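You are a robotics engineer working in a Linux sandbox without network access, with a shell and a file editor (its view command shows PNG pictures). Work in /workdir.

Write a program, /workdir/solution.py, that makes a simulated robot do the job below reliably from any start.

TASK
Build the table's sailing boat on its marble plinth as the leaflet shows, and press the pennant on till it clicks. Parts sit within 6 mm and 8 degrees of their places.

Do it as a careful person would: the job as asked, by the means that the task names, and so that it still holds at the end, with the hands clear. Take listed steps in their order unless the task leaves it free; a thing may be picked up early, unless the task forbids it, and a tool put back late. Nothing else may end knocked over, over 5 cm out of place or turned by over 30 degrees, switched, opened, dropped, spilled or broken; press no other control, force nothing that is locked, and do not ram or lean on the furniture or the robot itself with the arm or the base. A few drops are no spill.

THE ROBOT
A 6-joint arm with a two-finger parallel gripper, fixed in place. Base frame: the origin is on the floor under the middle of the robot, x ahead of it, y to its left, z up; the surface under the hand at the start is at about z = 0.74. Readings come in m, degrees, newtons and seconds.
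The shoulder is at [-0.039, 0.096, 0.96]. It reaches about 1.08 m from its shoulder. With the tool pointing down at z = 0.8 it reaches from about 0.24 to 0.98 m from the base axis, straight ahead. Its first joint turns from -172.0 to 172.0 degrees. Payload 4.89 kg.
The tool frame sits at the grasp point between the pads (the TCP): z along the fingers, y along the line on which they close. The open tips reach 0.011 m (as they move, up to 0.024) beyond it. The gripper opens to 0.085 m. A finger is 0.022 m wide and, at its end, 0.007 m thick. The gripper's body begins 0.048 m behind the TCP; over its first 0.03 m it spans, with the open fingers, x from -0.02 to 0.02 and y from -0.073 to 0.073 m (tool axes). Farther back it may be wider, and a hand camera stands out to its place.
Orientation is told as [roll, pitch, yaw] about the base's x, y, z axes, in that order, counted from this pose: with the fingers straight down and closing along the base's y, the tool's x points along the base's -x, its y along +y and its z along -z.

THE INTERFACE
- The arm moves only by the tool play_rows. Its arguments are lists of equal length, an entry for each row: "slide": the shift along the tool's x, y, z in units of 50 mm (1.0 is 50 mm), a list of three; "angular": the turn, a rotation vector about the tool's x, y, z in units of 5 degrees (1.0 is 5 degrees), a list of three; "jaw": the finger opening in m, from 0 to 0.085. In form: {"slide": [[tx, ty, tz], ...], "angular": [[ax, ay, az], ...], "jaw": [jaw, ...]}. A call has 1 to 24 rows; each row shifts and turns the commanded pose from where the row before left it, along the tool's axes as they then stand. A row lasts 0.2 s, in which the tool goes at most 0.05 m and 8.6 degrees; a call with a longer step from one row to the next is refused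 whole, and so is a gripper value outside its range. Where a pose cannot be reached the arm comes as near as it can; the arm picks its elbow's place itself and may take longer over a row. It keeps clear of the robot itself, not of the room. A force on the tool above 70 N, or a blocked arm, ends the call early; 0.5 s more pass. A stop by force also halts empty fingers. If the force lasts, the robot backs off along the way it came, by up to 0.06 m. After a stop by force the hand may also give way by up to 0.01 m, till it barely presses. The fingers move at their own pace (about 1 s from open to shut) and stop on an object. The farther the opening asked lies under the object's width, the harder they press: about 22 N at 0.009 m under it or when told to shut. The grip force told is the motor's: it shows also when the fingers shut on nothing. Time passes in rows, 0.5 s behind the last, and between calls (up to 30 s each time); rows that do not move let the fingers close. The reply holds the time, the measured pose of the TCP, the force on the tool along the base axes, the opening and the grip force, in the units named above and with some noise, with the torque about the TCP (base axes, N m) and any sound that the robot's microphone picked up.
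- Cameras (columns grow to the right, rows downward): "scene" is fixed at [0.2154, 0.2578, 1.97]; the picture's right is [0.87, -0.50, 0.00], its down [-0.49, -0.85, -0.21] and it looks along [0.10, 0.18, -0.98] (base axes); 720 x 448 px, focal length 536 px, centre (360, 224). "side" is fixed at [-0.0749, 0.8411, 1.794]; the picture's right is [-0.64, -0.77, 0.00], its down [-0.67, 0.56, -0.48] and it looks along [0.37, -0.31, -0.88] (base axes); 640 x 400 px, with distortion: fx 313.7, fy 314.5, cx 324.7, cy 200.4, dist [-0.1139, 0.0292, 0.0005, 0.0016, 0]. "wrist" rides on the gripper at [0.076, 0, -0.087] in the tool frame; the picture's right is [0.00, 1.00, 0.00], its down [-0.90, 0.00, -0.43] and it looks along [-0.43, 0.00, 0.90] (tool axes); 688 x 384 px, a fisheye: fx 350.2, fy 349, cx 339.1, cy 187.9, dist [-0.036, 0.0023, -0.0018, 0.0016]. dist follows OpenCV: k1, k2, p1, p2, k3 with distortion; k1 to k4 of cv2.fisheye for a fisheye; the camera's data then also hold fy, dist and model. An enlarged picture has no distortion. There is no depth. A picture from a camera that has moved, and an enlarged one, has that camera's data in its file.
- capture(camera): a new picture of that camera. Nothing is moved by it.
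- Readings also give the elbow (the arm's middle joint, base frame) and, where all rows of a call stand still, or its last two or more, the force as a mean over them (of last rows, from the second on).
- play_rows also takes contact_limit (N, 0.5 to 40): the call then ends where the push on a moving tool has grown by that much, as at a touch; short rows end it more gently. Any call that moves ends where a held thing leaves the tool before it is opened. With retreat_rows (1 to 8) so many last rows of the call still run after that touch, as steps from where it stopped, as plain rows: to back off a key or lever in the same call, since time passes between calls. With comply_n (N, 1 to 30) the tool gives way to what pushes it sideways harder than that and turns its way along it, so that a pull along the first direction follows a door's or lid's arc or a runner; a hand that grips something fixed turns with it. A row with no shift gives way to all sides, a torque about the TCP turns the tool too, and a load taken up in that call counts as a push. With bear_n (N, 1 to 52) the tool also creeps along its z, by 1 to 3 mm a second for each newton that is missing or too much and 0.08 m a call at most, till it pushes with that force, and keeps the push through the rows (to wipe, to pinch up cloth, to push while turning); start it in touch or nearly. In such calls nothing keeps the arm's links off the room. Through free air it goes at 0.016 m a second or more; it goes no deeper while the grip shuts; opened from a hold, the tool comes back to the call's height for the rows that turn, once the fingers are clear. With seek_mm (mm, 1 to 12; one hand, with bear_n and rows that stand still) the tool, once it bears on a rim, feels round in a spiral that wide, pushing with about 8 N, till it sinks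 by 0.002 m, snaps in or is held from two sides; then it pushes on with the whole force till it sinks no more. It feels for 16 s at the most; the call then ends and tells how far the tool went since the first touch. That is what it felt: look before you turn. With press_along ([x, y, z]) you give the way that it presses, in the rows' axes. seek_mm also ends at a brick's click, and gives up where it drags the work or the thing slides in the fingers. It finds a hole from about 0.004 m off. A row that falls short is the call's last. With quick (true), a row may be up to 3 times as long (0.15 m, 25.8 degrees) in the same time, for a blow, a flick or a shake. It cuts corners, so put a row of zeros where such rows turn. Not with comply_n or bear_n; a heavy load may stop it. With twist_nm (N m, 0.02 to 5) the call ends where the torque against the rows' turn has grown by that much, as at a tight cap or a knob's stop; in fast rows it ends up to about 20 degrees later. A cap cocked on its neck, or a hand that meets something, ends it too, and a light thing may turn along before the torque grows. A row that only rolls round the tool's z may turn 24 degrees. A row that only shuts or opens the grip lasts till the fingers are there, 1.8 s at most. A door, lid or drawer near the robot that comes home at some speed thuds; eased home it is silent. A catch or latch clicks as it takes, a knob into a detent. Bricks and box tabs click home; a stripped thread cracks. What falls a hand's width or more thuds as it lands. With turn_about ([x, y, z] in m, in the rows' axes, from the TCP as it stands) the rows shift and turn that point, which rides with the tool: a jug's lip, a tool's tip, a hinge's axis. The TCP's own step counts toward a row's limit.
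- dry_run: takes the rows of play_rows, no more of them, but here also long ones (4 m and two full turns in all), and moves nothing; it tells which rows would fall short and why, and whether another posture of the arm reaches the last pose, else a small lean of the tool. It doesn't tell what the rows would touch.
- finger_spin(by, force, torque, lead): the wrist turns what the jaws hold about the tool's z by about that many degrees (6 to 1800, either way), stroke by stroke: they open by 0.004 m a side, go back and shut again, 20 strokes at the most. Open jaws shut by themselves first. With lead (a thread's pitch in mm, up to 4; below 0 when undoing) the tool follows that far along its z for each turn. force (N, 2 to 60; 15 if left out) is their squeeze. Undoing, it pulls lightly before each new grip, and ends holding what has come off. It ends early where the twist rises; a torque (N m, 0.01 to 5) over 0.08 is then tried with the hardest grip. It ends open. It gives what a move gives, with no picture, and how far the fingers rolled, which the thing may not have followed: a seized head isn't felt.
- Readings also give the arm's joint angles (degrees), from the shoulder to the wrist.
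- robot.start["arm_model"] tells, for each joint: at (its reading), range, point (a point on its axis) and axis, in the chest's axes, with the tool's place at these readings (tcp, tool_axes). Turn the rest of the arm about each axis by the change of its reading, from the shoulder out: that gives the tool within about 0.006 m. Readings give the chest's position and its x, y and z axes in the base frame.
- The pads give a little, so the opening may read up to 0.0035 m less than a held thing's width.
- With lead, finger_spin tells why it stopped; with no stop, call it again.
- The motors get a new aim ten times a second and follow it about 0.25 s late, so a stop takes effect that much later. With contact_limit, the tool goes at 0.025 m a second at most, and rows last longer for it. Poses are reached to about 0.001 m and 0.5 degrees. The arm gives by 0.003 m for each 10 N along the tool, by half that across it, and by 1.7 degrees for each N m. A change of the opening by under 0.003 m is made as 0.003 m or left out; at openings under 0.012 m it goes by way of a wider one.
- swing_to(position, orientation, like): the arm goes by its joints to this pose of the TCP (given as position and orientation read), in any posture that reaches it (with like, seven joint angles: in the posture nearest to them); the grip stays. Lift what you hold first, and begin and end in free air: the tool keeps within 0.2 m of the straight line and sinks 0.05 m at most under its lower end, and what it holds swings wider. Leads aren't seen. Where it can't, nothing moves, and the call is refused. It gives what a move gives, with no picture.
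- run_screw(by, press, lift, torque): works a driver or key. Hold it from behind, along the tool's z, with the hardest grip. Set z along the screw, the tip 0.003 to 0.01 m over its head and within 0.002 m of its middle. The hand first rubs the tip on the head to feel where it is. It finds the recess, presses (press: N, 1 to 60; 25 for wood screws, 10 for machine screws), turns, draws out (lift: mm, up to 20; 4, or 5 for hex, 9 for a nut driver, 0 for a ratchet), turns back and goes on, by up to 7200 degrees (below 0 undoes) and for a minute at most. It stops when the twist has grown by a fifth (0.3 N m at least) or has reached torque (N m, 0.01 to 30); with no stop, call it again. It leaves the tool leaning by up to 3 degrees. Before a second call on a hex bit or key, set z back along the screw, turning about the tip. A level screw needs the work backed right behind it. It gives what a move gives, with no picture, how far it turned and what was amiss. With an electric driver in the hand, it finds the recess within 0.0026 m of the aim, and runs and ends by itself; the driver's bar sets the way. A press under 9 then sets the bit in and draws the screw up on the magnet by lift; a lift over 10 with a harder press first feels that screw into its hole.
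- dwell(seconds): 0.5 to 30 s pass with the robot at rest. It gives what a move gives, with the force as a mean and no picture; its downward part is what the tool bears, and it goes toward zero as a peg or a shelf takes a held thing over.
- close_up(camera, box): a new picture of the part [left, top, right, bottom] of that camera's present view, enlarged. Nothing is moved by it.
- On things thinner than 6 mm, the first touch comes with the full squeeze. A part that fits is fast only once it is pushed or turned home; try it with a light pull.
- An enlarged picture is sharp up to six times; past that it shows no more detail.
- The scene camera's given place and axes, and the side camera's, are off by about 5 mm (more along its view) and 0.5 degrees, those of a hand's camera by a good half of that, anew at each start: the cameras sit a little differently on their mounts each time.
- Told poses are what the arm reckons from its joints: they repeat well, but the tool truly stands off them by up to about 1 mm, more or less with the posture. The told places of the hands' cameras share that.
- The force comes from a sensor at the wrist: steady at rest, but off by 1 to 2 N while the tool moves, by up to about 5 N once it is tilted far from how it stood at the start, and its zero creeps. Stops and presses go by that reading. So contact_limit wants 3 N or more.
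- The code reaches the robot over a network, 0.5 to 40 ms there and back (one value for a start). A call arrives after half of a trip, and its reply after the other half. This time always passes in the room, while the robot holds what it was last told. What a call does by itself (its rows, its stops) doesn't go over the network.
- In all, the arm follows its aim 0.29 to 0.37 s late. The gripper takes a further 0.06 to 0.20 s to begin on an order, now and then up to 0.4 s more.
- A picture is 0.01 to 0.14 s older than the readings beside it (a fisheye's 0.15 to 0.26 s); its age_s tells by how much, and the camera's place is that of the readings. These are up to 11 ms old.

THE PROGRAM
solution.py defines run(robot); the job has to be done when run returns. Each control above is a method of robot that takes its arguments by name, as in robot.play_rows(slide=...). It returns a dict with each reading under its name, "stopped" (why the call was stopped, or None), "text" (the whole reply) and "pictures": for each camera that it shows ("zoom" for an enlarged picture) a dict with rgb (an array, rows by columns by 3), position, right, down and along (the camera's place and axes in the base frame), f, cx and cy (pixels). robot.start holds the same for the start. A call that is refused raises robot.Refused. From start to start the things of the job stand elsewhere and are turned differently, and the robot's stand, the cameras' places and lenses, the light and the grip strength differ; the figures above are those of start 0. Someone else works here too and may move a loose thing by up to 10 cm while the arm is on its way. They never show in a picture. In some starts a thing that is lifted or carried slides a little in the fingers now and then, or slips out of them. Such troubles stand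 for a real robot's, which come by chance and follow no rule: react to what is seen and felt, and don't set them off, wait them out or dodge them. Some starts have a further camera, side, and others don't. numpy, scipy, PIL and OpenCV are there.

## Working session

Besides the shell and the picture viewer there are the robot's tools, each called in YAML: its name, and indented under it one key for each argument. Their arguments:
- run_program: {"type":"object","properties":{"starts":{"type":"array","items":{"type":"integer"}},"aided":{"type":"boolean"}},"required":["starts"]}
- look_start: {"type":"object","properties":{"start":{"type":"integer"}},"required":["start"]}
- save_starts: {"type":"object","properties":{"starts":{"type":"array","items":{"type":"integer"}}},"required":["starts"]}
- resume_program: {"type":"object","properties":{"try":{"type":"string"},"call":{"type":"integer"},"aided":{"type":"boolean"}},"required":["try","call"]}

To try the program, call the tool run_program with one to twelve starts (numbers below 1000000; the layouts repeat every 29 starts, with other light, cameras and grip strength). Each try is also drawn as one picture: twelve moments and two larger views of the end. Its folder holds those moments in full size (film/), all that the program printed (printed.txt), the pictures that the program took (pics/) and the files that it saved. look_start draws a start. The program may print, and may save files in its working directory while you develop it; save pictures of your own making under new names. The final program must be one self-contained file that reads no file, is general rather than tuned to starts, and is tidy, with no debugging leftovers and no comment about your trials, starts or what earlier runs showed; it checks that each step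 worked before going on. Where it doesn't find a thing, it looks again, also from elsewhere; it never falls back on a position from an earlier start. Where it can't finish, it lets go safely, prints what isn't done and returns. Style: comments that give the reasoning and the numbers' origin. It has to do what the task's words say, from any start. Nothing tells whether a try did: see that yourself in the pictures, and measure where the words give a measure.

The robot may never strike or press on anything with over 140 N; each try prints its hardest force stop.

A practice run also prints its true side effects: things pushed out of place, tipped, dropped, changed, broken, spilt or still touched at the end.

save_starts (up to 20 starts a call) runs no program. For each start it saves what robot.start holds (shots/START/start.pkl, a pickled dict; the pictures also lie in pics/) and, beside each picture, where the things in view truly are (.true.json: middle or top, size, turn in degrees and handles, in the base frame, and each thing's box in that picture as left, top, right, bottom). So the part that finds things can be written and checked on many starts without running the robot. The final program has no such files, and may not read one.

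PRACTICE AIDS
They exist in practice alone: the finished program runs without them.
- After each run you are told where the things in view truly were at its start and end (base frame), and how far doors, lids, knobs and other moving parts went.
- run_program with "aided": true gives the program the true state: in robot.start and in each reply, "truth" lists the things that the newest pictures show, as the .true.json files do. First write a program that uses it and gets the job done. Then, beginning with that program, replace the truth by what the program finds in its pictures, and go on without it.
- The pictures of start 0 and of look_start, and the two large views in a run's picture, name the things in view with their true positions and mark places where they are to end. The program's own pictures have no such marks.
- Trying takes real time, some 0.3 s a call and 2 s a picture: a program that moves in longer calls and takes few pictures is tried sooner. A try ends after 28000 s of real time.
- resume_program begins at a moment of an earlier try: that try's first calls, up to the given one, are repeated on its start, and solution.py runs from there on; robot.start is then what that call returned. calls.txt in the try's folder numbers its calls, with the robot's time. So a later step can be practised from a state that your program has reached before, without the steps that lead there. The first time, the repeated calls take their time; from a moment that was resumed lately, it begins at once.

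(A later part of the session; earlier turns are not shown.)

```bash
cd /workdir; cat src/60_world.py src/65_holds.py src/70_eyes.py
```

```text
# --------------------------------------------------------------------------- what stands where

class Berth:
    """A place for a part: on a peg or in a hole of a carrier, or on the table if there is none.

    `entry` is how far the part has to rise to come free.
    """

    def __init__(self, carrier, offset, entry=0.0):
        self.carrier, self.offset, self.entry = carrier, offset, entry


def seat(carrier, x, y, z, entry, yaw=0):
    return Berth(carrier, pose(np.array([x, y, z]) / 1000) @ turn("z", yaw), entry / 1000)


# The leaflet's steps, in its order. The lifebuoy looks the same after each quarter turn.
STEPS = {
    "hull": [seat("plinth", 10, 0, 76, 16)],
    "cabin": [seat("hull", DECK_HOLES["main sail"], 0, 0, 12)],
    "lifebuoy": [seat("hull", 70, 0, 0, 16, yaw) for yaw in (0, 90, 180, 270)],
    **{name: [seat("hull", DECK_HOLES[name], 0, 0, TENON)]
       for name in ("wheel", "rudder", "mizzen", "jib")},
    "main sail": [seat("hull", DECK_HOLES["main sail"], 0, 0, TENON + 20)],     # through the cabin
    "pennant": [seat("main sail", 0, 0, 165, 13)],
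}
# How the kit is handed over in its two blocks, and the hole in each that is left empty.
STOWED = {
    "mizzen": seat("sail block", 60, -35, 30, TENON), "main sail": seat("sail block", 60, 35, 30, TENON),
    "jib": seat("fittings block", 40, 35, 30, TENON), "pennant": seat("fittings block", 60, -35, 30, 10),
}
SPARE_HOLES = [seat(block, x, -35, 30, TENON, yaw) for block, x in SPARE_X.items()
               for yaw in (0, 90, 180, 270)]
WITH_TENON = ("wheel", "rudder", "mizzen", "jib", "main sail")


def spare_berths(name):
    """The holes and pegs in the blocks that take a part."""
    return ([STOWED[name]] if name in STOWED else []) + (SPARE_HOLES if name in WITH_TENON else [])


class World:
    """The places of the things, and which of them rides on which."""

    def __init__(self):
        self.places, self.berths = {}, {}
        self.cloth = None         # the table's outline

    def set(self, name, place):
        """Notes a thing's place and the peg or hole that it is on, if any. Its riders go along."""
        for rider in self.family(name)[1:]:
            self.places[rider] = place @ inverse(self.places[name]) @ self.places[rider]
        self.places[name], self.berths[name] = place, None
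        least = np.inf
        for berth in STEPS.get(name, []) + spare_berths(name):
            if berth.carrier in self.places:
                offset = inverse(self.place_of(berth)) @ place
                x, y, z = offset[:3, 3]
                swing = difference(offset, np.eye(4))[1]
                if np.hypot(x, y) < 0.006 and -0.004 < z < berth.entry and offset[2, 2] > 0.96 and swing < least:
                    self.berths[name], least = berth, swing

    def forget(self, name):
        del self.places[name], self.berths[name]

    def family(self, name):
        """A thing and all that rides on it."""
        riders = [other for other, berth in self.berths.items() if berth and berth.carrier == name]
        return [name] + [member for rider in riders for member in self.family(rider)]

    def seated(self, name, shift=0.003, swing=5.0):
        """Whether a part sits where the leaflet shows it, with a reserve on the 6 mm and 8 degrees."""
        berth = self.berths.get(name)
        if berth not in STEPS[name]:
            return False
        off = difference(self.place_of(berth), self.places[name])
        return off[0] < shift and off[1] < swing

    def berth_now(self, name):
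        """The berth that a part is to be taken from, as it truly stands there."""
        return Berth(None, self.places[name], self.berths[name].entry if self.berths[name] else 0.0)

    def bodies(self, without=()):
        return [(SHAPES[name], place) for name, place in self.places.items() if name not in without]

    def place_of(self, berth):
        return berth.offset if berth.carrier is None else self.places[berth.carrier] @ berth.offset

    def assembly(self, name):
        """One shape for a thing with its riders, in the thing's frame."""
        members = self.family(name)
        if len(members) == 1:
            return SHAPES[name]
        back = inverse(self.places[name])
        return joined({member: back @ self.places[member] for member in members})

    def free_spot(self, name):
        """A spot on the table, in easy reach and near the part, with room for the hand round it."""
        tree = Room(self.bodies([name])).tree
        near = self.places.get(name, self.places["plinth"])[:3, 3]
        spots = [SHOULDER * (1, 1, 0) + (out * np.cos(angle), out * np.sin(angle), TABLE)
                 for out in np.arange(0.4, 0.75, 0.04) for angle in np.radians(range(-150, 150, 4))]
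        need = SHAPES[name].radius + 0.1

        def merit(spot):
            inside = cv2.pointPolygonTest(self.cloth, tuple(spot[:2].tolist()), True) + 0.05
            return min(tree.query(spot + 0.03 * UP)[0], inside, need) - 0.03 * np.linalg.norm(spot - near)

        return max(spots, key=merit)


def joined(offsets):
    """One shape from several of the kit's, each at its offset."""
    return Shape([(apply(offset, points / 1000) * 1000, paint)
                  for name, offset in offsets.items() for points, paint in SOLIDS[name]])


# --------------------------------------------------------------------------- choosing holds

ALONG, ACROSS = (1, 0, 0), (0, 1, 0)


def round_pinches(middle, axis, angles, width, cost=0.0):
    """Pinches on something round, turned about its axis from the one across the boat."""
    return [(middle, turn(axis, angle)[:3, 1], width, cost + abs(angle) / 150) for angle in angles]


def mast_pinches(z, cost=0.0):
    return round_pinches((0, 0, z), "z", (0, -15, 15, -35, 35), 11, cost)


# Where a part can be pinched: the middle between the pads (mm), the line on which they close,
# the width there (mm), and a cost that puts the firmest pinches first. The dear ones serve to
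# fetch a part out of a tight spot, or to stand it up again if it has fallen.
PINCHES = {
    "hull": [((x, 0, -7), ACROSS, 58, abs(x) / 40) for x in (0, -20, 20)],
    "cabin": [((x, 0, 12), ACROSS, 36, abs(x + 23) / 60) for x in (-23, -45, 0)]
    + [((-23, 0, 10), ALONG, 78, 1), ((-23, 0, 10), UP, 20, 1)],
    "lifebuoy": [((0, 0, 5.3), turn("z", yaw)[:3, 1], 36, 0) for yaw in range(0, 180, 15)],
    # The wheel rolls off single spokes, so each pad takes two.
    "wheel": round_pinches((-8, 0, 23.5), "x", (-22.5, 22.5, -67.5, 67.5), 32.3, 0.2)
    + [((-1.9, 0, 21), ALONG, 15.8, 0), ((0, 0, -12), ACROSS, 8, 1)],
    "rudder": [((-13, 0, 7.3), ALONG, 42, 0.1), ((-13, 0, 7.3), UP, 15.4, 1)]
    + [((x, 0, 7.3), ACROSS, 12, 0) for x in (-13, 0)],
    "mizzen": mast_pinches(102) + mast_pinches(85, 0.1) + [((0, 0, 13), ALONG, 8, 1)],
    "jib": [((0, 0, 22), ACROSS, 8, 0), ((-22, 0, 75), ACROSS, 4.2, 1), ((0, 0, 13), ALONG, 8, 1)],
    "main sail": mast_pinches(157) + mast_pinches(135, 0.1) + [((0, 0, 25), ALONG, 8, 1)],
    "pennant": round_pinches((0, 0, 11), "z", (0, -15, 15, -35, 35), 15)
    + [((-16.7, 0, 11.5), ALONG, 48.5, 1), ((0, 0, 11), UP, 22, 1)],
}
APPROACH = 0.05       # the hand comes in along its own axis over this distance
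EXTRA_LEG = 2.0       # the cost of setting a part down and taking it anew


@lru_cache(maxsize=None)
def all_holds(name):
    """Every pinch at every lean and depth: tool poses in the part's frame, widths and costs."""
    tools, widths, costs = [], [], []
    for middle, closing, width, cost in PINCHES[name]:
        for lean, flip in product(range(0, 360, 10), (0, 180)):
            frame = pose(np.array(middle) / 1000) @ tipping(ACROSS, closing)
            frame = frame @ turn("y", lean) @ turn("z", flip)
            for aside, depth in product((0, -4, 4, -7, 7), (2, 4, 7, 11, 15)):
                tools.append(frame @ pose((aside / 1000, 0, depth / 1000 - finger_reach(width / 1000))))
                widths.append(width / 1000)
                costs.append(cost + 1.5 / depth + 1.5 / (11 - abs(aside)))      # far from the pad's edges
    return np.array(tools), np.array(widths), np.array(costs)


def openings(width):
    """The usual opening round a part, and a narrow one. Under 0.012 m the jaws make a detour."""
    return [min(OPEN, max(width + 2 * side, 0.014)) for side in (0.006, 0.003)]


@lru_cache(maxsize=None)
def fits_in_hand(name, index):
    """Whether nothing but the pads meets the part, in the hold and on the way into it."""
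    tools, widths, _ = all_holds(name)
    back, width = inverse(tools[index]), widths[index]
    points = apply(back, SHAPES[name].cloud)
    if hand_gap(points, width + 0.003) < 0.0009 or any(
            hand_gap(points + (0, 0, way), openings(width)[1]) < 0.002 for way in (0.015, 0.03)):
        return False
    # A pad that lands 1.5 mm off must not press on a sail either: that would jam the tenon.
    x, y, z = apply(back, SHAPES[name].fine_cloud).T
    between_pads = (np.abs(x) < 0.0125) & (np.abs(z - finger_reach(width) + 0.019) < 0.0205)
    return np.all(np.abs(y[between_pads]) < width / 2 + 0.0005)


def tenon_in_sight(name, hold, width):
    """The share of the tenon's tip that the hand's camera sees in a hold."""
    tip = box((-4, 4), (-4, 4), (1.5 - TENON,)) / 1000
    bodies = [(SHAPES[name], np.eye(4)), (hand_shape(round(width * 1000)), hold)]
    return in_sight(apply(hold, CAMERA[:3, 3]), tip, bodies)


class Planner:
    """Finds the hold, and if need be the stops on the way, that bring a part to its seat."""

    def __init__(self, world, name, failed=()):
        self.world, self.name = world, name
        self.tools, self.widths, self.costs = all_holds(name)
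        for hold in failed:       # holds like one that has failed are tried last
            alike = np.linalg.norm(self.tools[:, :3] - hold[:3], axis=1) < (0.4, 0.4, 0.4, 0.012)
            self.costs = self.costs + 0.8 * alike.all(1)
        self.rooms, self.rough_costs, self.visits = {}, {}, {}

    def floor(self, berth):
        """The height of what the part stands on: the hand has to stay above it."""
        place = self.world.place_of(berth)
        if self.name in WITH_TENON and berth.entry:
            return place[2, 3]
        return apply(place, SHAPES[self.name].corners)[:, 2].min()

    def room(self, berth):
        floor = round(self.floor(berth), 3)
        if floor not in self.rooms:
            self.rooms[floor] = Room(self.world.bodies([self.name]), floor)
        return self.rooms[floor]

    def rough(self, berth):
        """For all holds at a berth: a cost for the lean; infinite if the hand meets the floor."""
        if berth not in self.rough_costs:
            tools = self.world.place_of(berth) @ self.tools
            lean = np.degrees(np.arccos(np.clip(-tools[:, 2, 2], -1, 1)))
            cost = np.where(lean < 63, 0.5 * (lean / 45) ** 2, np.inf)
            for width in np.unique(self.widths):
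                same = self.widths == width
                height = box_heights(tools[same], width).min(1) - self.floor(berth)
                cost[same] += np.where(height > 0.0014, (0.0008 / np.maximum(height, 1e-4)) ** 2, np.inf)
            self.rough_costs[berth] = cost
        return self.rough_costs[berth]

    def visit(self, berth, hold, width):
        """The least gap as the hand comes to a berth and leaves it, and the opening to use there."""
        tool = self.world.place_of(berth) @ hold
        backed = [joints_for(tool @ pose((0, 0, -back))) for back in (0, 0.015, 0.03, APPROACH)]
        raised = [joints_for(shifted(tool, share * (berth.entry + 0.02) * UP)) for share in (0.5, 1)]
        if any(joints is None for joints in backed + raised) or np.ptp([j[5] for j in backed + raised]) > 90:
            return -1.0, None
        room = self.room(berth)
        carried = min(room.gap(joints, width, floor=False) for joints in raised)
        if carried < 0.001:
            return carried, None
        wide, narrow = openings(width)
        gap = min(carried, *[room.gap(joints, wide, floor=False) for joints in backed])
        if gap < 0.004:
            other = min(carried, *[room.gap(joints, narrow, floor=False) for joints in backed])
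            if other > gap + 0.001:
                return other, narrow
        return gap, wide

    def tightness(self, berth, index):
        """A cost for the gaps that a hold leaves at a berth."""
        if (berth, index) not in self.visits:
            gap, _ = self.visit(berth, self.tools[index], self.widths[index])
            self.visits[berth, index] = 0.5 * (0.005 / gap) ** 2 if gap > 0.0018 else np.inf
        return self.visits[berth, index]

    def leg(self, source, target, bound=np.inf):
        """The cheapest hold that serves at both berths, as (cost, index), if it beats the bound."""
        rough = self.costs + self.rough(source) + self.rough(target)
        best = bound, None
        for index in np.argsort(rough):
            cost = rough[index]
            if cost >= best[0] - 0.1:         # a gain this small is not worth looking for
                break
            if not fits_in_hand(self.name, index):
                continue
            if self.name in WITH_TENON and target.entry:
                cost += 3 * max(0, 0.5 - tenon_in_sight(self.name, self.tools[index], self.widths[index]))
            for berth in (target, source):
                if cost < best[0]:
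                    cost += self.tightness(berth, index)
            if cost < best[0]:
                best = cost, index
        return best

    def fallback(self, hold, width):
        """The best berth that a part can be put in with the hold that the hand has on it now."""
        for berths in (STEPS[self.name], self.holes(), self.table_berths()):
            usable = [berth for berth in berths if self.serves(berth, hold, width)]
            if usable:
                return max(usable, key=lambda berth: -(self.world.place_of(berth) @ hold)[2, 2])
        return None

    def serves(self, berth, hold, width):
        """Whether a hold will do at a berth. A part that is well in its hole may drop the rest."""
        height = box_heights(self.world.place_of(berth) @ hold, width).min() - self.floor(berth)
        return height > -0.002 - berth.entry / 3 and self.visit(berth, hold, width)[0] > 0.001

    def takes_part(self, berth):
        """Whether the part has room at a berth; the rudder's blade has to hang beside the block."""
        cloud = SHAPES[self.name].cloud
        hanging = apply(berth.offset, cloud[(cloud[:, 2] < -0.002) & (cloud[:, 0] < -0.006)])
        over_block = np.all(np.abs(hanging[:, :2]) < SHAPES[berth.carrier].high[:2] + 0.002, axis=1)
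        gaps = self.room(berth).tree.query(apply(self.world.place_of(berth), cloud))[0]
        return not over_block.any() and gaps.min() > 0.004

    def holes(self):
        """The holes and pegs in the blocks where the part can be set down for a while."""
        return [berth for berth in spare_berths(self.name) if self.takes_part(berth)]

    def table_berths(self):
        """The ways in which the part can be laid down on a free spot."""
        spot = pose(self.world.free_spot(self.name))
        return [Berth(None, spot @ turn("z", yaw) @ rest)
                for rest in RESTS[self.name] for yaw in range(0, 360, 45)]

    def route(self, source):
        """The first leg of the best way from a berth to the part's seat: (hold's index, berth)."""
        best = np.inf, None, None
        reached = {goal: 0.0 for goal in STEPS[self.name]}      # berths, and the cost from each on
        stops = None
        for _ in range(4):
            for berth, onward in sorted(reached.items(), key=lambda item: item[1]):
                cost, index = self.leg(source, berth, best[0] - onward)
                if index is not None:
                    best = cost + onward, index, berth
            if best[0] < min(reached.values()) + EXTRA_LEG + 1.5:
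                break
            stops = self.holes() + self.table_berths() if stops is None else stops
            further = {}
            for stop in stops:
                extra = EXTRA_LEG + (0 if stop.carrier else 1)      # a hole holds a part more surely
                least = best[0] - extra - 0.5
                for berth, onward in reached.items():
                    cost, index = self.leg(stop, berth, least - onward)
                    if index is not None:
                        least = cost + onward
                        further[stop] = least + extra
            reached, stops = further, [stop for stop in stops if stop not in further]
            if not reached:
                break
        if best[1] is None:
            raise Trouble(f"no hold brings the {self.name} to its place")
        return best[1:]


# --------------------------------------------------------------------------- taking pictures

SKY = TABLE + 0.22        # above the tallest mast in its block
FOLDED = (3, 95, 98, 90)      # joints two to five for a hand that is drawn in, 0.35 m over the table


def some(points, count=40):
    """An even sample of a cloud."""
    return points[::max(1, len(points) // count)]


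class Eyes:
    """Takes pictures, and brings the arm to where a camera sees what is wanted."""

    def __init__(self, arm, world):
        self.arm, self.world = arm, world
        self.wrist_fix = np.eye(4)        # how the hand's camera sits off its told pose
        self.scene_camera = None          # the scene camera's true pose, once it is known
        self.table_pixels = None

    def overview(self, data=None):
        """A picture of the scene camera, in which all but the table top is masked."""
        if data is None:
            self.arm.rest()
            data = self.arm.robot.capture(camera="scene")["pictures"]["scene"]
        picture = Picture(data)
        picture.hidden = arm_mask(picture, self.arm.joints, self.arm.width)
        picture.hand = self.arm.carried(self.arm.tool)
        if self.scene_camera is None:
            self.table_pixels = table_outline(picture)
            self.world.cloth = picture.at_height(self.table_pixels, TABLE)[:, :2].astype(np.float32)
        else:
            picture.camera = self.scene_camera
        table = cv2.fillConvexPoly(np.zeros(picture.hidden.shape, np.uint8), self.table_pixels, 1)
        picture.hidden |= table == 0
        return picture

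    def aside_poses(self):
        """Two poses that keep the arm out of the scene camera's way, the nearer one first."""
        moments = cv2.moments(self.world.cloth)
        x, y = np.array([moments["m10"], moments["m01"]]) / moments["m00"] - SHOULDER[:2]
        now = self.arm.joints
        # The hand stands 15 degrees left of the upper arm, so it comes 60 degrees to either side.
        bases = np.clip(np.degrees(np.arctan2(y, x)) + (-80, 45), JOINT_LOW[0] + 1, JOINT_HIGH[0] - 1)
        return [posture([base, *FOLDED, np.clip(now[5], -160, 160)])[0]
                for base in sorted(bases, key=lambda base: abs(base - now[0]))]

    def close_up(self, points, margin=0.01):
        """An enlarged picture from the hand of the points, as far as its camera sees them."""
        self.arm.rest()
        lens = self.arm.robot.start["pictures"]["wrist"]
        size = np.array(lens["rgb"].shape[1::-1])
        local = apply(inverse(self.arm.tool @ CAMERA), points)
        off_axis = np.arctan2(np.hypot(local[:, 0], local[:, 1]), local[:, 2])[:, None]
        pixels = unit(local[:, :2]) * lens["f"] * off_axis * (1 + lens["dist"][0] * off_axis ** 2)
        pixels = np.clip(pixels + (lens["cx"], lens["cy"]), 0, size)
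        half = np.ptp(pixels, axis=0).max() / 2 + margin * lens["f"] / np.median(local[:, 2])
        half = np.clip(half, size.max() / 12, size.min() / 2 - 1)       # sixfold is the sharpest
        middle = np.clip((pixels.min(0) + pixels.max(0)) / 2, half + 0.5, size - half - 0.5)
        reply = self.arm.robot.close_up(camera="wrist", box=np.r_[middle - half, middle + half].tolist())
        picture = Picture(reply["pictures"]["zoom"], self.arm.tool, self.arm.width)
        picture.camera = picture.mount @ self.wrist_fix
        return picture

    def view(self, points, others, margin=0.01, toward=None, lean=0, floor=TABLE):
        """Goes to where the hand's camera sees the points past the other bodies, and looks.

        `toward` is the wished heading of the look, and `lean` the wished lean of the hand; the
        camera looks 25.5 degrees flatter than the hand leans.
        """
        middle = (points.min(0) + points.max(0)) / 2
        # The picture spans 31 degrees to each side, and the fingers reach 0.13 m past the camera.
        distance = max(0.19, 2.0 * (np.linalg.norm(points - middle, axis=1).max() + margin))
        options = []
        for yaw, tilt, farther in product(range(0, 360, 15), (-15, 0, 15, 30), (0, 0.05, 0.12, 0.2)):
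            tool = (pose(middle) @ turn("z", yaw) @ turn("y", 180 - tilt)
                    @ pose(-apply(CAMERA, (0, 0, distance + farther))))
            joints = joints_for(tool)
            if joints is not None:
                astray = 0 if toward is None else abs((yaw - toward + 180) % 360 - 180)
                options.append((0.5 * travel(self.arm.joints, joints) + astray / 40
                                + abs(tilt - lean) / 40 + farther / 0.1, tool, joints))
        jaw = self.arm.width if self.arm.part else OPEN
        room, hand = Room(self.world.bodies(), floor), hand_shape(round(jaw * 1000))
        best = np.inf, None
        for cost, tool, joints in sorted(options, key=lambda option: option[0]):
            if cost >= best[0]:
                break
            if room.gap(joints, jaw, self.arm.load) > 0.028:
                screens = [*others, (hand, tool), *self.arm.carried(tool)]
                seen = in_sight(apply(tool, CAMERA[:3, 3]), some(points), screens)
                best = min(best, (cost + 4 * (1 - seen), tool), key=lambda option: option[0])
        if best[1] is None:
            raise Trouble("the hand's camera cannot get there")
        self.arm.go(room, best[1])
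        picture = self.close_up(points, margin)
        picture.hand += self.arm.carried(self.arm.tool)
        return picture
```

```bash
cd /workdir; cat src/75_scout.py src/80_builder.py
```

```text
# --------------------------------------------------------------------------- finding things

GOOD_FIT = 0.45       # true fits bear out 0.6 to 0.95 of an outline, false ones under 0.35
FAIR_FIT = 0.3        # enough to confirm a place that is known already
PRESENT = 0.15        # a thing scores 0.25 to 0.75 where it is, and under 0.15 elsewhere
LOOSE_PARTS = ("hull", "cabin", "lifebuoy", "rudder", "wheel")


def yaw_step(shape):
    return 6 if shape.radius > 0.08 else 15


def eye_heading(picture):
    """The heading in which the hand's camera looked."""
    return heading(picture.camera) - 90


class Scout:
    """Finds the things, and keeps their places in the world up to date."""

    def __init__(self, eyes):
        self.eyes, self.arm, self.world = eyes, eyes.arm, eyes.world

    def company(self, name):
        """A thing's shape with all that rides on it, and the other bodies."""
        return self.world.assembly(name), self.world.bodies(self.world.family(name))

    def candidates(self, picture, name, count=3):
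        """The likeliest places of a thing in a wide picture, the best one first."""
        shape, others = self.company(name)
        evidence = Evidence(picture, others, shape.radius, picture.eye[2] - TABLE)
        found = []
        for pixel in evidence.spots(shape, 6):
            x, y, _ = evidence.picture.at_height([pixel], apply(RESTS[name][0], shape.middle)[2] + TABLE)[0]
            found += evidence.search(shape, RESTS[name], np.array([x, y, TABLE]), 0.6 * shape.radius,
                                     yaw_step(shape))
        if shape.radius < 0.08:
            return leading(found, shape, count, apart=180)
        fits = [fit([picture], shape, place, spreads((10, 10, 0.1), (0.01, 0.01, 5)), others, 0.016)
                for place in leading(found, shape, count)]
        fits.sort(key=lambda pair: -pair[1] - evidence.presence(shape, pair[0])[0])
        return [place for place, _ in fits]

    def best_fit(self, pictures, evidences, shape, others, found, spread):
        """Fits the leading guesses; returns the best place, or None if none of them is borne out."""
        best = 0.0, None
        for guess in leading(found, shape, 5):
            place, quality = fit(pictures, shape, guess, spread, others, min(0.012, shape.radius / 6))
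            presence = np.mean([evidence.presence(shape, place)[0] for evidence in evidences])
            if quality > GOOD_FIT and presence > PRESENT and quality + presence > best[0]:
                best = quality + presence, place
        return best[1]

    def identify(self, name, guess, floor=TABLE):
        """Looks at a likely place from close by, and finds out whether and how the thing lies there."""
        shape, others = self.company(name)
        self.world.set(name, guess)
        points, spot = apply(guess, shape.cloud), apply(guess, shape.middle)
        pictures = [self.eyes.view(points, others, 0.03, floor=floor)]
        evidences = [Evidence(pictures[0], others, shape.radius, np.linalg.norm(spot - pictures[0].eye))]
        found = evidences[0].search(shape, RESTS[name], np.r_[spot[:2], TABLE], 0.03, yaw_step(shape))
        place = self.best_fit(pictures, evidences, shape, others, found, spreads((5, 5, 0.3), (1, 1, 8)))
        if place is None and name in STEPS and evidences[0].shows_paint(shape):
            # It may lean on something or lie on it; a second side tells how high it is.
            pictures.append(self.eyes.view(points, others, 0.04, eye_heading(pictures[0]) + 120, 15, floor))
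            evidences.append(Evidence(pictures[1], others, shape.radius,
                                      np.linalg.norm(spot - pictures[1].eye)))
            found = search_in_space(evidences, shape, spot + 0.015 * UP, 0.04)
            place = self.best_fit(pictures, evidences, shape, others, found, spreads(6, 15))
        if place is not None:
            self.world.set(name, place)
        return place is not None

    def wide_pictures(self):
        """Ever new pictures of the table: with the arm on either side, then from the hand."""
        for aside in self.eyes.aside_poses():
            self.arm.go(Room(self.world.bodies()), aside)
            yield self.eyes.overview()
        for x, y in product((0, -0.3, 0.3), (0, -0.2, 0.2)):
            patch = apply(self.world.places["plinth"], box((x - 0.13, x + 0.13), (y - 0.1, y + 0.1), (0,)))
            yield self.eyes.view(patch, self.world.bodies(), 0.04)

    def find(self, name, first=()):
        """Looks for a thing in the given pictures, then in new ones, till it has been identified."""
        tried = []
        for picture in chain(first, self.wide_pictures()):
            for guess in self.candidates(picture, name):
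                spot = apply(guess, SHAPES[name].middle)
                if sum(np.linalg.norm(spot - other) < 0.015 for other in tried) < 2:
                    tried.append(spot)
                    if self.identify(name, guess):
                        return
        raise Hopeless(f"the {name} is nowhere to be seen")

    def refit(self, name, pictures, width=0.004, slack=1.0):
        """Fits a thing where it is thought to be. Returns whether the pictures bear that out."""
        place = self.world.places[name]
        if self.world.berths[name] and name != "hull":        # it can only rock about its peg or hole
            spread, frame = spreads((0.7, 0.7, 1.5 * slack), (1.5, 2, 2)), place
        else:
            spread, frame = spreads((2, 2, 0.5 * slack), (0.5, 0.5, 3)), None
        place, quality = fit(pictures, SHAPES[name], place, spread, self.world.bodies([name]), width, frame)
        if quality > GOOD_FIT:
            self.world.set(name, place)
        return quality > GOOD_FIT

    def measure(self, name, turns, width=0.004, slack=1.0):
        """Refits a thing in new views, whose headings are counted from the bow."""
        place, others = self.world.places[name], self.world.bodies([name])
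        points = apply(place, SHAPES[name].cloud)
        pictures = [self.eyes.view(points, others, 0.012, heading(place) + yaw, 15) for yaw in turns]
        return self.refit(name, pictures, width, slack)

    def relocate(self, name):
        """Finds a thing that a picture did not show as expected: first from two other sides."""
        if self.measure(name, (90, 210), 0.008, 4):
            return
        # It may have been moved together with what it rides on.
        base, stayed = name, self.world.places[name]
        while self.world.berths[base]:
            base = self.world.berths[base].carrier
        if base != name:
            if not self.measure(base, (60, 150), 0.008):
                self.find(base)
            if self.measure(name, (60, 180), 0.008, 4):
                return
        if not self.identify(name, stayed):
            self.find(name)

    def refresh(self):
        """Checks in an overview that nothing has been moved, and finds what has."""
        picture = self.eyes.overview()
        evidence = Evidence(picture, [(SHAPES["leaflet"], self.world.places["leaflet"])], 0.02, 1.0)
        for name in [name for name, berth in self.world.berths.items() if not berth and name != "leaflet"]:
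            shape, others = self.company(name)
            place = self.world.places[name]
            score, seen = evidence.presence(shape, place)
            seen *= in_sight(picture.eye, some(apply(place, shape.cloud)), others)
            if seen > 0.7 and score < PRESENT:
                self.find(name, [picture])

    def look_into_block(self, guess):
        """Tells which block stands at a place, and which way round, by the parts that it holds."""
        plain = SHAPES["sail block"]
        others = self.world.bodies(SPARE_X)
        room_taken = apply(guess, box(*zip(plain.low, (*plain.high[:2], SKY - TABLE))))
        across = min((heading(guess) + yaw for yaw in (90, 270)),
                     key=lambda yaw: -turn("z", yaw)[:2, 0] @ guess[:2, 3])
        picture = self.eyes.view(room_taken, [], 0.02, across, 15, SKY)
        distance = np.linalg.norm(guess[:3, 3] - picture.eye)
        found = Evidence(picture, others, plain.radius, distance).search(
            plain, RESTS["sail block"], guess[:3, 3], 0.04, 6)
        place, _ = fit([picture], plain, leading(found, plain, 1)[0],
                       spreads((8, 8, 0.3), (0.1, 0.1, 5)), others, 0.012)
        evidence = Evidence(picture, [*others, (plain, place)], 0.05, distance)

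        def merit(block, turned):
            return np.mean([evidence.presence(SHAPES[part], turned @ berth.offset, 4)[0]
                            for part, berth in STOWED.items() if berth.carrier == block])

        block, place = max(product(SPARE_X, (place, place @ turn("z", 180))), key=lambda pair: merit(*pair))
        if merit(block, place) < PRESENT:
            raise Trouble("a block is not where the overview showed it")
        return block, place, picture

    def calibrate_wrist(self):
        """Finds how the hand's camera sits, and the plinth's exact place, from four sides."""
        shape, others = self.company("plinth")
        place = self.world.places["plinth"]
        pictures = [self.eyes.view(apply(place, shape.cloud), others, 0.015, heading(place) + yaw, lean)
                    for yaw, lean in ((60, 15), (120, -15), (240, 15), (300, -15))]
        # The task gives about 3 mm and 0.3 degrees for the camera, and 1 mm for the arm.
        self.eyes.wrist_fix, place, quality = calibrate(
            pictures, [(shape, place)], spreads(3, 0.4), spreads((6, 6, 0.5), (0.05, 0.05, 2)))
        if quality < GOOD_FIT:
            raise Trouble("the views of the plinth do not agree")
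        # The name plate and the thick peg tell the bow from the stern.
        either = [fit(pictures, shape, turned, spreads(0.2, 0.05), others, 0.001)
                  for turned in (place, place @ turn("z", 180))]
        self.world.set("plinth", max(either, key=lambda pair: pair[1])[0])

    def survey(self, aside):
        """Finds everything on the table. The hand stays high till the masts are known."""
        world, eyes = self.world, self.eyes
        self.arm.go(Room(world.bodies(), SKY), aside)
        world.places.clear()
        world.berths.clear()
        eyes.scene_camera = None
        overview = eyes.overview()
        for name in ("leaflet", "plinth", *SPARE_X, "hull"):
            world.set(name, self.candidates(overview, name)[0])
        rough = dict(world.places)

        blocks = {block: rest for block, *rest in (self.look_into_block(rough[one]) for one in SPARE_X)}
        if len(blocks) < 2:
            raise Trouble("the two blocks cannot be told apart")
        for block, (place, _) in blocks.items():
            world.set(block, place)
        for part, berth in STOWED.items():
            world.set(part, world.place_of(berth))
        if not self.identify("plinth", rough["plinth"]):
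            raise Trouble("the plinth is not where the overview showed it")
        self.calibrate_wrist()
        for block, (_, picture) in blocks.items():
            picture.camera = picture.mount @ eyes.wrist_fix
            for name in world.family(block):
                self.refit(name, [picture], 0.008)

        # The plinth and the blocks are now known well enough to tell how the scene camera hangs.
        anchors = [(SHAPES[name], world.places[name]) for name in ("plinth", *SPARE_X)]
        overview.mount = shifted(overview.mount, (world.places["plinth"] - rough["plinth"])[:3, 3])
        calibrate([overview], anchors, spreads(15, 0.7))
        eyes.scene_camera = overview.camera
        for name in ("leaflet", "hull"):
            world.set(name, self.candidates(overview, name)[0])
        for name in LOOSE_PARTS[1:]:
            world.set(name, self.candidates(overview, name)[0])
        for name in LOOSE_PARTS:
            self.find(name, [overview])




# --------------------------------------------------------------------------- building

BACK = pose((0, 0, -APPROACH))
HOVER = 0.012         # the part's lowest point is this far over its peg or hole for the last look
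# Where to try next, in mm, if a part that seems well aimed lands on the rim. The chamfers take
# up about 1.2 mm, so these cover twice that.
NUDGES = [(0, 0), (0, 0), (1, 0), (-1, 0), (0, 1), (0, -1), (2, 0), (-2, 0), (0, 2), (0, -2)]


class Builder:
    """Takes the parts and puts them in their places, looking before and after each move."""

    def __init__(self, robot):
        self.arm, self.world = Arm(robot), World()
        self.eyes = Eyes(self.arm, self.world)
        self.scout = Scout(self.eyes)
        self.target = None        # the berth that the held part is going to
        self.failed_holds = {name: [] for name in STEPS}

    def carry_to(self, tool):
        self.arm.go(Room(self.world.bodies()), tool)

    def pick(self, name):
        """Takes a part in a hold that suits its next berth, and lifts it clear."""
        arm, world = self.arm, self.world
        planner, source = Planner(world, name, self.failed_holds[name]), world.berth_now(name)
        index, self.target = planner.route(source)
        hold, width = planner.tools[index], planner.widths[index]
        opening = planner.visit(source, hold, width)[1]
        self.failed_holds[name].append(hold)
        arm.go(Room(world.bodies()), source.offset @ hold @ BACK, opening)

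        # Someone may have moved the part while the arm was on its way.
        picture = self.eyes.close_up(apply(source.offset, SHAPES[name].cloud))
        if not self.scout.refit(name, [picture]):
            self.scout.relocate(name)
            raise Trouble(f"the {name} was not as it had been seen")
        source = world.berth_now(name)
        if not Planner(world, name).serves(source, hold, width):
            raise Trouble(f"the {name} needs another hold")

        self.reach_round(name, source.offset @ hold)
        unladen = arm.feel()
        arm.grip(0)
        if abs(arm.width - width) > 0.0045:       # the pads give by up to 3.5 mm
            self.let_go(opening)
            raise Trouble(f"the fingers did not close on the {name}")

        # The hull weighs 1.8 N and the other parts under 0.6 N. A tenon that jams would take its
        # block along, which takes 2.5 N to tip.
        down, most = arm.aim, 4.0 if name == "hull" else 2.1
        for rise in (0.008, source.entry + 0.02):
            stopped = arm.straight(shifted(down, rise * UP), 0.004)
            if stopped or (unladen - arm.feel())[2] > most:
                arm.straight(down, 0.002, contact_limit=8)
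                self.let_go(opening)
                raise Trouble(f"the {name} did not come free")
        self.failed_holds[name].pop()
        arm.part, arm.hold = name, hold
        world.forget(name)

    def reach_round(self, name, tool):
        """Brings the open fingers round a part, slowly and ready to stop at a touch."""
        arm = self.arm
        arm.straight(tool @ BACK)
        stopped = (arm.straight(tool @ pose((0, 0, -0.012)), 0.005, contact_limit=5)
                   or arm.straight(tool, 0.002, contact_limit=5))
        if not stopped:
            arm.reach(tool)
        elif difference(arm.tool, tool)[0] < 0.003:       # the tips have brushed the table
            arm.slide(0.001 * UP)
        else:
            self.let_go(arm.jaw)
            raise Trouble(f"the fingers met something on the way to the {name}")

    def let_go(self, opening):
        """Opens the fingers and draws them back along the way that they came."""
        self.arm.grip(opening)
        self.arm.part = None
        self.arm.straight(self.arm.aim @ BACK, 0.008)

    def fit_in_hand(self, picture, start, spread, width):
        """The hold that a picture shows, found from a guess, and how well the picture bears it out."""
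        tool = self.arm.tool
        place, quality = fit([picture], SHAPES[self.arm.part], tool @ inverse(start), spread,
                             self.world.bodies(), width, tool @ pose((0, 0, 0.012)))
        return inverse(place) @ tool, quality

    def hover_pose(self):
        return shifted(self.world.place_of(self.target) @ self.arm.hold, (self.target.entry + HOVER) * UP)

    def show(self):
        """Holds the part against the green cloth near its berth, and measures how it is held."""
        arm, bodies = self.arm, self.world.bodies()
        room, load, hover = Room(bodies), arm.load, self.hover_pose()
        best = np.inf, arm.aim
        for up, out, yaw in product((0.02, 0.06, 0.12), (0, 0.05, 0.1, 0.15), range(0, 360, 45)):
            tool = shifted(hover, out * turn("z", yaw)[:3, 0] + up * UP)
            joints = joints_for(tool)
            if up + out < best[0] and joints is not None:
                eye = apply(tool, CAMERA[:3, 3])
                backed = np.mean(trace(eye, unit(apply(tool, some(load, 100)) - eye), bodies)[1] >= 0)
                cost = up + out + np.sqrt(backed)
                if cost < best[0] and room.gap(joints, arm.width, load) > 0.015:
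                    best = cost, tool
        self.carry_to(best[1])
        picture = self.eyes.close_up(apply(arm.tool, load))

        # Between the pads a part can slide, and swing about the line on which they close. Round
        # parts also roll a little.
        spread = spreads((3, 0.5, 3), (3, 5, 5))
        hold, quality = self.fit_in_hand(picture, arm.hold, spread, 0.004)
        pads = pose((0, 0, 0.012))
        down = arm.tool[:3, :3].T @ -UP * (1, 0, 1)
        for swing, sunk in product((0, -15, 15, -35, 35), (0, 0.008)):
            if quality < 0.7:
                start = arm.hold @ inverse(pose(sunk * down) @ pads @ turn("y", swing) @ inverse(pads))
                other = self.fit_in_hand(picture, start, 2 * spread, 0.008)
                if other[1] > quality + 0.03:
                    hold, quality = other
        if quality > GOOD_FIT:
            arm.hold = hold
        return quality > GOOD_FIT

    def take_aim(self):
        """Looks at the part and its berth in one picture. Returns whether both are as they were."""
        arm, world, berth = self.arm, self.world, self.target
        self.carry_to(self.hover_pose())
        shape = SHAPES[arm.part]
        foot = shape.cloud[shape.cloud[:, 2] < shape.low[2] + 0.04] if berth.carrier else shape.cloud
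        picture = self.eyes.close_up(np.vstack([apply(arm.held_place, foot),
                                                apply(world.place_of(berth), (0, 0, 0))]), 0.025)
        hold, quality = self.fit_in_hand(picture, arm.hold, spreads((0.5, 0.2, 0.5), 0.5), 0.002)
        slid = np.linalg.norm(apply(inverse(hold), foot) - apply(inverse(arm.hold), foot), axis=1).max()
        if quality < FAIR_FIT or slid > 0.0015:
            return False
        arm.hold = hold
        if berth.carrier:
            place = world.places[berth.carrier]
            rocks = berth.carrier in WITH_TENON
            others = [*world.bodies([berth.carrier]), *arm.carried(arm.tool)]
            place, quality = fit([picture], SHAPES[berth.carrier], place,
                                 spreads(0.5, 0.5 if rocks else (0.05, 0.05, 0.15)), others, 0.003,
                                 place if rocks else None)
            if quality < FAIR_FIT:
                self.scout.relocate(berth.carrier)
                return False
            world.set(berth.carrier, place)
        return True

    def lower(self, nudge_mm):
        """Lowers the part by feel. Returns whether it is down, or deep enough to drop the rest."""
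        arm, berth = self.arm, self.target
        place = self.world.place_of(berth)
        axis = place[:3, 2] if berth.carrier else UP
        tool = place @ pose(np.r_[nudge_mm, 0] / 1000) @ arm.hold
        room_below = box_heights(tool, arm.width).min() - Planner(self.world, arm.part).floor(berth)
        lowest = max(-0.002, 0.0007 - room_below)
        # The arm gives by 0.15 mm for each newton across it, and by 0.03 rad for each N m.
        give = 0.00015 + 0.03 * (arm.hold[2, 3] - SHAPES[arm.part].low[2]) ** 2

        def height():
            return (arm.tool - tool)[:3, 3] @ axis

        arm.reach(shifted(tool, (berth.entry + 0.003) * axis), 0.004)
        free = arm.feel()
        for _ in range(8):
            # A stop comes 0.25 s late, so 1 mm rows add only some 4 N to the limit.
            stopped = arm.slide((lowest - height()) * axis, 0.001, contact_limit=3.5)
            push = arm.feel() - free
            arm.check_held()
            sideways = push - (push @ axis) * axis
            if not (stopped and berth.carrier) or height() < max(lowest, 0) + 0.001 or push @ axis > 12:
                break
            # A chamfer or a wall pushes the part toward the middle, so the hand gives way to it.
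            if np.linalg.norm(sideways) > 0.5:
                arm.slide(unit(sideways) * min(0.001, 0.0002 + give * np.linalg.norm(sideways)))
            elif height() > berth.entry - 0.002 and push @ axis > 3:        # flat on the rim
                break
        arm.slide(0.0003 * max(0.0, push @ axis - 1) * axis)        # the arm gives 0.3 mm a newton
        return height() < max(lowest + 0.005, berth.entry / 2)

    def press_till_click(self):
        """Pushes the pennant home, 1.5 mm or 5 N at a time."""
        axis = self.world.place_of(self.target)[:3, 2]
        for _ in range(12):
            self.arm.slide(-0.0015 * axis, 0.001)
            if self.arm.clicks:
                break
            if self.arm.feel()[2] > 34:
                break
        self.arm.straight(self.arm.tool, 0.002)

    def put(self):
        """Brings the held part to its berth, or to another if it has slid too far in the fingers."""
        arm = self.arm
        arm.check_held()
        shown, nudges = False, iter(NUDGES)
        for _ in range(16):
            if not shown:
                if not self.show():
                    break
                planner = Planner(self.world, arm.part)
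                if not planner.serves(self.target, arm.hold, arm.width):
                    self.target = planner.fallback(arm.hold, arm.width)
                    if self.target is None:
                        break
            shown = self.take_aim()
            if not shown:
                continue
            nudge_mm = next(nudges, None)
            if nudge_mm is None:
                break
            if self.lower(nudge_mm):
                if self.target in STEPS["pennant"]:
                    self.press_till_click()
                return self.release()
            arm.slide((self.hover_pose() - arm.tool)[2, 3] * UP, 0.003)
        self.lay_down()

    def release(self):
        """Lets go of a part at its berth, and looks how it has come to stand."""
        arm, name = self.arm, self.arm.part
        opening = Planner(self.world, name).visit(self.target, arm.hold, arm.width)[1]
        self.let_go(opening or openings(arm.width)[1])
        place = self.world.place_of(self.target)
        self.world.set(name, place)
        picture = self.eyes.close_up(apply(place, SHAPES[name].cloud))
        if not self.scout.refit(name, [picture], slack=2):
            self.scout.relocate(name)

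    def lay_down(self):
        """Lays a part whose hold is unknown or useless on a free spot, by feel."""
        arm, name = self.arm, self.arm.part
        spot = self.world.free_spot(name)
        level = tipping(arm.aim[:3, 2], -UP) @ pose(rotation=arm.aim[:3, :3])
        hangs = 0.024 - min(0.0, apply(level, arm.load)[:, 2].min())
        self.carry_to(shifted(level, spot + (hangs + SHAPES[name].radius / 2) * UP))
        arm.straight(shifted(level, spot + (finger_reach(arm.width) + 0.002) * UP), 0.002, contact_limit=3.5)
        self.let_go(OPEN)
        if not self.scout.identify(name, pose(spot) @ RESTS[name][0]):
            self.world.forget(name)

    def build(self, name):
        """Does one step of the leaflet, looking again and trying anew when something goes wrong."""
        for _ in range(14):
            try:
                if not self.arm.part:
                    if name not in self.world.places:
                        self.scout.find(name)
                    if self.world.seated(name):
                        return
                    self.scout.refresh()
                    self.pick(name)
                self.put()
                if name == "hull" and self.world.seated(name):        # all else is aimed from it
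                    self.scout.measure(name, (60, 240))
            except Trouble as trouble:
                print(f"Trying again, as {trouble}.")
        raise Hopeless(f"the {name} would not go in its place")

    def survey(self):
        self.eyes.overview(self.arm.robot.start["pictures"]["scene"])
        for aside in 2 * self.eyes.aside_poses():
            try:
                return self.scout.survey(aside)
            except Trouble as trouble:
                print(f"Looking again, as {trouble}.")
        raise Hopeless("the kit cannot be made out")


def run(robot):
    builder = Builder(robot)
    builder.survey()
    for name in STEPS:
        builder.build(name)
    builder.arm.go(Room(builder.world.bodies()), builder.eyes.aside_poses()[0])
```

```bash
cd /workdir; cat dev/hooks.py; cat build.sh lg.sh; cat dev/ed.py
```

```text
# ---- development hooks (not part of the final program)
import time as _time, pickle as _pickle, traceback as _tb
np.set_printoptions(precision=2, suppress=True, linewidth=200)
_NAMES={'boat hull':'hull','blue cabin':'cabin','red lifebuoy':'lifebuoy','steering wheel':'wheel','boat rudder':'rudder','blue mizzen sail':'mizzen','orange jib sail':'jib','white main sail':'main sail','red pennant':'pennant','marble plinth':'plinth'}
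_G={'depth':0,'n':0,'call':0,'t':0.0,'truth':{},'pic':0}
def _log(*a): print(f"[{_G['call']:3d} {_G['t']:5.0f}]"+' '*_G['depth'],*a,flush=True)
def _name(shape): return next((n for n,s in SHAPES.items() if s is shape),'assembly')
def _d(a,b):
    s=as_step(inverse(a)@b); return f"{s[:3]*1000} {np.degrees(s[3:])}"
class _Robot:
    def __init__(s,r): s.r=r; s.start=r.start; s.Refused=r.Refused
    def __getattr__(s,k):
        def f(**kw):
            r=getattr(s.r,k)(**kw); _G['call']+=1; _G['t']=r.get('time',_G['t'])
            if k in('capture','close_up'): _G['pic']+=1
            for t in r.get('truth',[]): _G['truth'][_NAMES.get(t['name'],t['name'])]=t
            if k in('play_rows','dwell'):
                extra=[l for l in r['text'].split('\n') if not l.startswith(('time','position','orientation','contact_force','wrist_torque','grip_','joint','elbow','chest'))and l.strip()]
                if r['stopped'] or 'contact_limit' in kw or 'bear_n' in kw or any('sound' in l or 'hear' in l or 'click' in l or 'thud' in l for l in extra) or np.abs(r['contact_force']).max()>7:
                    _log('.',len(kw.get('jaw',[])),kw.get('contact_limit',''),np.array(r['position'])*1000,'F',r['contact_force'],'w',r['grip_width'],' '.join(extra)[:150])
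            return r
        return f
_fit=fit
def fit(pictures,shape,place,spread,others=(),width=0.004,frame=None):
    new,q=_fit(pictures,shape,place,spread,others,width,frame); n=_name(shape)
    t=_G['truth'].get(n); e='' if t is None else f" err {(apply(new,shape.middle)-t['centre'])*1000}"
    _G['n']+=1; _log(f"fit#{_G['n']} {n} q={q:.2f} moved {_d(place,new)}{e}")
    ims=[]
    for p in pictures:
        im=np.ascontiguousarray(p.rgb.astype(np.uint8)); o=Outline(p,shape,new,[*others,*p.hand]).search(.0006)
        ok=(np.abs(o.misfit(new))<np.maximum(.0004,o.scale))&(o.weight>.3) if len(o.points) else []
        for px,g,f in zip(o.pixels,ok,o.faint): cv2.circle(im,tuple(np.round(px*8).astype(int)),8,(0,255,255) if f else (0,0,255) if g else (255,0,255),-1,cv2.LINE_AA,3)
        ims.append(im)
    cv2.imwrite(f"f{_G['n']:03d}_{n.replace(' ','')}.jpg",np.hstack(ims)[...,::-1],[1,85])
    return new,q
_calibrate=calibrate
def calibrate(pictures,bodies,*a):
    r=_calibrate(pictures,bodies,*a); _log('calibrate',_d(np.eye(4),r[0]),'body',_d(bodies[0][1],r[1]),round(r[2],2)); return r
def _wrap(cls,k):
    f=getattr(cls,k)
    def g(s,*a,**kw):
        _log(k,*[x for x in a if isinstance(x,(str,tuple,float))]); _G['depth']+=1; t=_time.process_time()
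        try: r=f(s,*a,**kw)
        finally: _G['depth']-=1
        if isinstance(r,(bool,np.bool_)): _log(k,'->',r)
        if k=='route':
            h=s.tools[r[0]]; _log('route ->',r[1].carrier,'w',s.widths[r[0]],'tcp',h[:3,3]*1000,'z',h[:3,2],f'{_time.process_time()-t:.1f}s')
        if k in('build','survey') and cls is Builder:
            _pickle.dump((s.world.places,s.world.cloth,s.eyes.wrist_fix,s.eyes.scene_camera,s.eyes.table_pixels,_G['call']),open(f"state_{a[0].replace(' ','') if a else 'survey'}.pkl",'wb'))
            if a: _log('DONE',a[0],_d(s.world.place_of(s.world.berths[a[0]]),s.world.places[a[0]]),f'cpu {_time.process_time():.0f} pics',_G['pic'])
        return r
    setattr(cls,k,g)
for _c,_ks in ((Builder,'pick show take_aim lower press_till_click release lay_down build survey'),(Scout,'relocate identify find measure refresh look_into_block calibrate_wrist'),(Planner,'route fallback')):
    for _k in _ks.split():
        if hasattr(_c,_k): _wrap(_c,_k)
_play=Arm.play
def _pl(s,poses,**kw):
    d=difference(s.aim,poses[0])
    if d[0]>.05 or d[1]>8.6: _log('LONG FIRST ROW',d,s.joints,s.aim[:3,3],poses[0][:3,3])
    r=_play(s,poses,**kw); d=difference(s.aim,s.tool)
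    if d[0]>.002 or d[1]>1: _log('aim off',np.array(d)*(1000,1),s.joints)
    return r
Arm.play=_pl
_feel=Arm.feel
def _fl(s):
    r=_feel(s)
    if __import__('sys')._getframe(1).f_code.co_name!='rest': _log('feel',r,s.tool[:3,3]*1000,s.width)
    return r
Arm.feel=_fl
_presence=Evidence.presence
def _pres(s,shape,place,reach=1):
    r=_presence(s,shape,place,reach); _G.setdefault('pres',[]).append(f"{_name(shape)[:4]} {r[0]:.2f}/{r[1]:.1f}"); return r
Evidence.presence=_pres
_log0=_log
def _log(*a):
    if _G.get('pres'): _log0('presence',', '.join(_G.pop('pres')))
    _log0(*a)
_run=run
def run(robot):
    if RESUME:
        places,cloth,wf,sc,tp,_G['call']=_pickle.loads(RESUME)
        def survey(s):
            s.world.cloth,s.eyes.wrist_fix,s.eyes.scene_camera,s.eyes.table_pixels=cloth,wf,sc,tp
            for n in ['leaflet','plinth',*SPARE_X,*STEPS]:
                if n in places: s.world.set(n,places[n])
        Builder.survey=survey
        if 'wrist' not in robot.start.get('pictures',{}): robot.start.setdefault('pictures',{})['wrist']=robot.capture(camera='wrist')['pictures']['wrist']; _G['call']+=1
    try: _run(_Robot(robot))
    except Exception: _tb.print_exc(file=__import__('sys').stdout)
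    _log('end cpu',_time.process_time(),'pics',_G['pic'])
#!/bin/bash
# build.sh            -> final solution.py
# build.sh dev [state.pkl] -> with logging hooks (and a resumed world)
cd /workdir
cat src/*.py > solution.py
if [ "$1" = dev ]; then
  cat dev/hooks.py >> solution.py
  if [ -n "$2" ]; then python -c "import pickle,sys;b=open('$2','rb').read();print('RESUME =',b);print('resume at call',pickle.loads(b)[-1],file=sys.stderr)" >> solution.py; else echo "RESUME = None" >> solution.py; fi
fi
python -c "import solution"
#!/bin/bash
# lg.sh run from_call to_call [pattern to drop]
awk -v a=$2 -v b=$3 '{ if (match($0,/^\[ *[0-9]+/)) c=substr($0,2,RLENGTH-1)+0; if (c>=a && c<=b) print }' runs/$1/printed.txt | grep -v "mean force:\|aim off" | grep -v "${4:-XXXX}" | sed 's/stopped in row \([0-9]*\): the force on the tool changed.*/TOUCH \1/' | cut -c1-170
def sub(path, old, new):
    p='/workdir/src/'+path if not path.startswith(('dev/','/')) else path
    s=open(p).read()
    assert s.count(old)==1,(path,s.count(old),old[:60])
    open(p,'w').write(s.replace(old,new))
```

```bash
cd /workdir; ls runs | tail -8; grep -n "build \|DONE" runs/016_start1/printed.txt | cut -c1-160; tail -30 runs/016_start1/printed.txt | cut -c1-200
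```

```text
010_start0
011_start0
012_start0
013_start0
014_start0
015_start0
016_start0
016_start1
129:[ 41    88] build hull
249:[155   272] DONE hull [-1.07 -0.3   0.19] [-0.18 -0.25  0.23] cpu 40 pics 38
250:[155   272] build cabin
278:[194   324] DONE cabin [ 0.23 -0.66  0.2 ] [ 0.09  0.2  -0.1 ] cpu 42 pics 43
279:[194   324] build lifebuoy
319:[249   397] DONE lifebuoy [-1.13  0.14  1.88] [-0.13 -0.09 -0.49] cpu 45 pics 48
320:[249   397] build wheel
417:[344   547] DONE wheel [-0.24 -0.48  0.55] [ 0.17 -1.92  0.51] cpu 56 pics 66
418:[344   547] build rudder
532:[505   751] DONE rudder [0.64 0.52 0.71] [-0.11 -0.2  -0.57] cpu 62 pics 86
533:[505   751] build mizzen
579:[562   819] DONE mizzen [0.47 0.07 1.16] [-0.04 -1.81 -0.04] cpu 64 pics 93
580:[562   819] build jib
700:[715   997] DONE jib [-0.03  0.26 -0.55] [-0.26 -0.48  0.25] cpu 67 pics 103
701:[715   997] build main sail
728:[750  1050] DONE main sail [-0.27 -0.45 -0.13] [-0.12 -2.02  1.17] cpu 68 pics 108
729:[750  1050] build pennant
884:[897  1221] DONE pennant [0.06 0.78 1.06] [-0.29 -0.17 -0.12] cpu 70 pics 116
[880  1202]   . 0  [ 511.1  417.4 1008.1] F [-0.9, -0.2, 15.1] w 0.0152 mean force: [-0.89, -0.39, 15.18]
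[880  1202]   feel [-0.89 -0.39 15.18] [ 511.1  417.4 1008.1] 0.0152
[881  1203]   . 2  [ 511.6  417.7 1008.1] F [-0.9, -0.5, 17.4] w 0.0152 
[881  1203]   aim off [9.05 0.3 ] [ 31.4  17.3  90.1 108.   92.9  74.8]
[882  1204]   . 0  [ 511.6  417.8 1008.1] F [-1.1, -0.3, 17.3] w 0.0152 mean force: [-0.93, -0.34, 17.23]
[882  1204]   feel [-0.93 -0.34 17.23] [ 511.6  417.8 1008.1] 0.0152
[883  1205]   . 2  [ 511.2  417.5 1008. ] F [-1.0, 0.1, 21.1] w 0.0152 
[883  1205]   aim off [10.43  0.5 ] [ 31.4  17.2  90.3 108.3  92.9  74.8]
[884  1206]   . 0  [ 511.2  417.5 1008. ] F [-1.1, 0.1, 21.1] w 0.0152 mean force: [-1.03, 0.16, 21.12]
[884  1206]   feel [-1.03  0.16 21.12] [ 511.2  417.5 1008. ] 0.0152
[885  1207]   . 2  [ 512.1  417.5 1008. ] F [-1.2, 0.3, 23.4] w 0.0152 
[885  1207]   aim off [11.96  0.6 ] [ 31.3  17.3  90.2 108.3  92.9  74.7]
[886  1208]   . 0  [ 511.9  417.7 1007.9] F [-1.2, 0.3, 23.3] w 0.0152 mean force: [-1.12, 0.26, 23.28]
[886  1208]   feel [-1.12  0.26 23.28] [ 511.9  417.7 1007.9] 0.0152
[887  1209]   . 2  [ 512.1  417.4 1007.9] F [-0.9, 0.3, 25.2] w 0.0152 
[887  1209]   aim off [13.35  0.62] [ 31.3  17.3  90.3 108.5  92.9  74.8]
[888  1210]   . 0  [ 512.1  417.6 1007.9] F [-0.9, 0.1, 25.1] w 0.0152 mean force: [-0.98, 0.19, 25.24]
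[888  1210]   feel [-0.98  0.19 25.24] [ 512.1  417.6 1007.9] 0.0152
[889  1212]   . 2  [ 511.8  417.9 1006.3] F [-1.2, 0.2, 26.5] w 0.0152 
[889  1212]   aim off [13.26  0.65] [ 31.4  17.4  90.4 108.7  93.   74.8]
[890  1212]   . 0  [ 511.8  417.9 1006.3] F [-0.9, 0.2, 26.6] w 0.0152 mean force: [-1.05, 0.2, 26.51]
[890  1212]   feel [-1.05  0.2  26.51] [ 511.8  417.9 1006.3] 0.0152
[891  1214]   . 2  [ 512.2  417.3 1004.8] F [-0.6, -0.1, 25.9] w 0.0152 
[891  1214]   aim off [13.25  0.65] [ 31.3  17.4  90.5 108.9  93.   74.8]
[892  1215]   . 0  [ 512.2  417.3 1004.7] F [-0.6, 0.0, 25.8] w 0.0152 mean force: [-0.49, 0.0, 25.87]
[892  1215]   feel [-0.49  0.   25.87] [ 512.2  417.3 1004.7] 0.0152
[893  1217]  release
[897  1221]   fit#201 pennant q=0.82 moved [0.06 0.78 1.06] [-0.29 -0.17 -0.12] err [-1.03  0.73  0.39]
[897  1221] DONE pennant [0.06 0.78 1.06] [-0.29 -0.17 -0.12] cpu 70 pics 116
[898  1225] end cpu 70.453394702 pics 116
```

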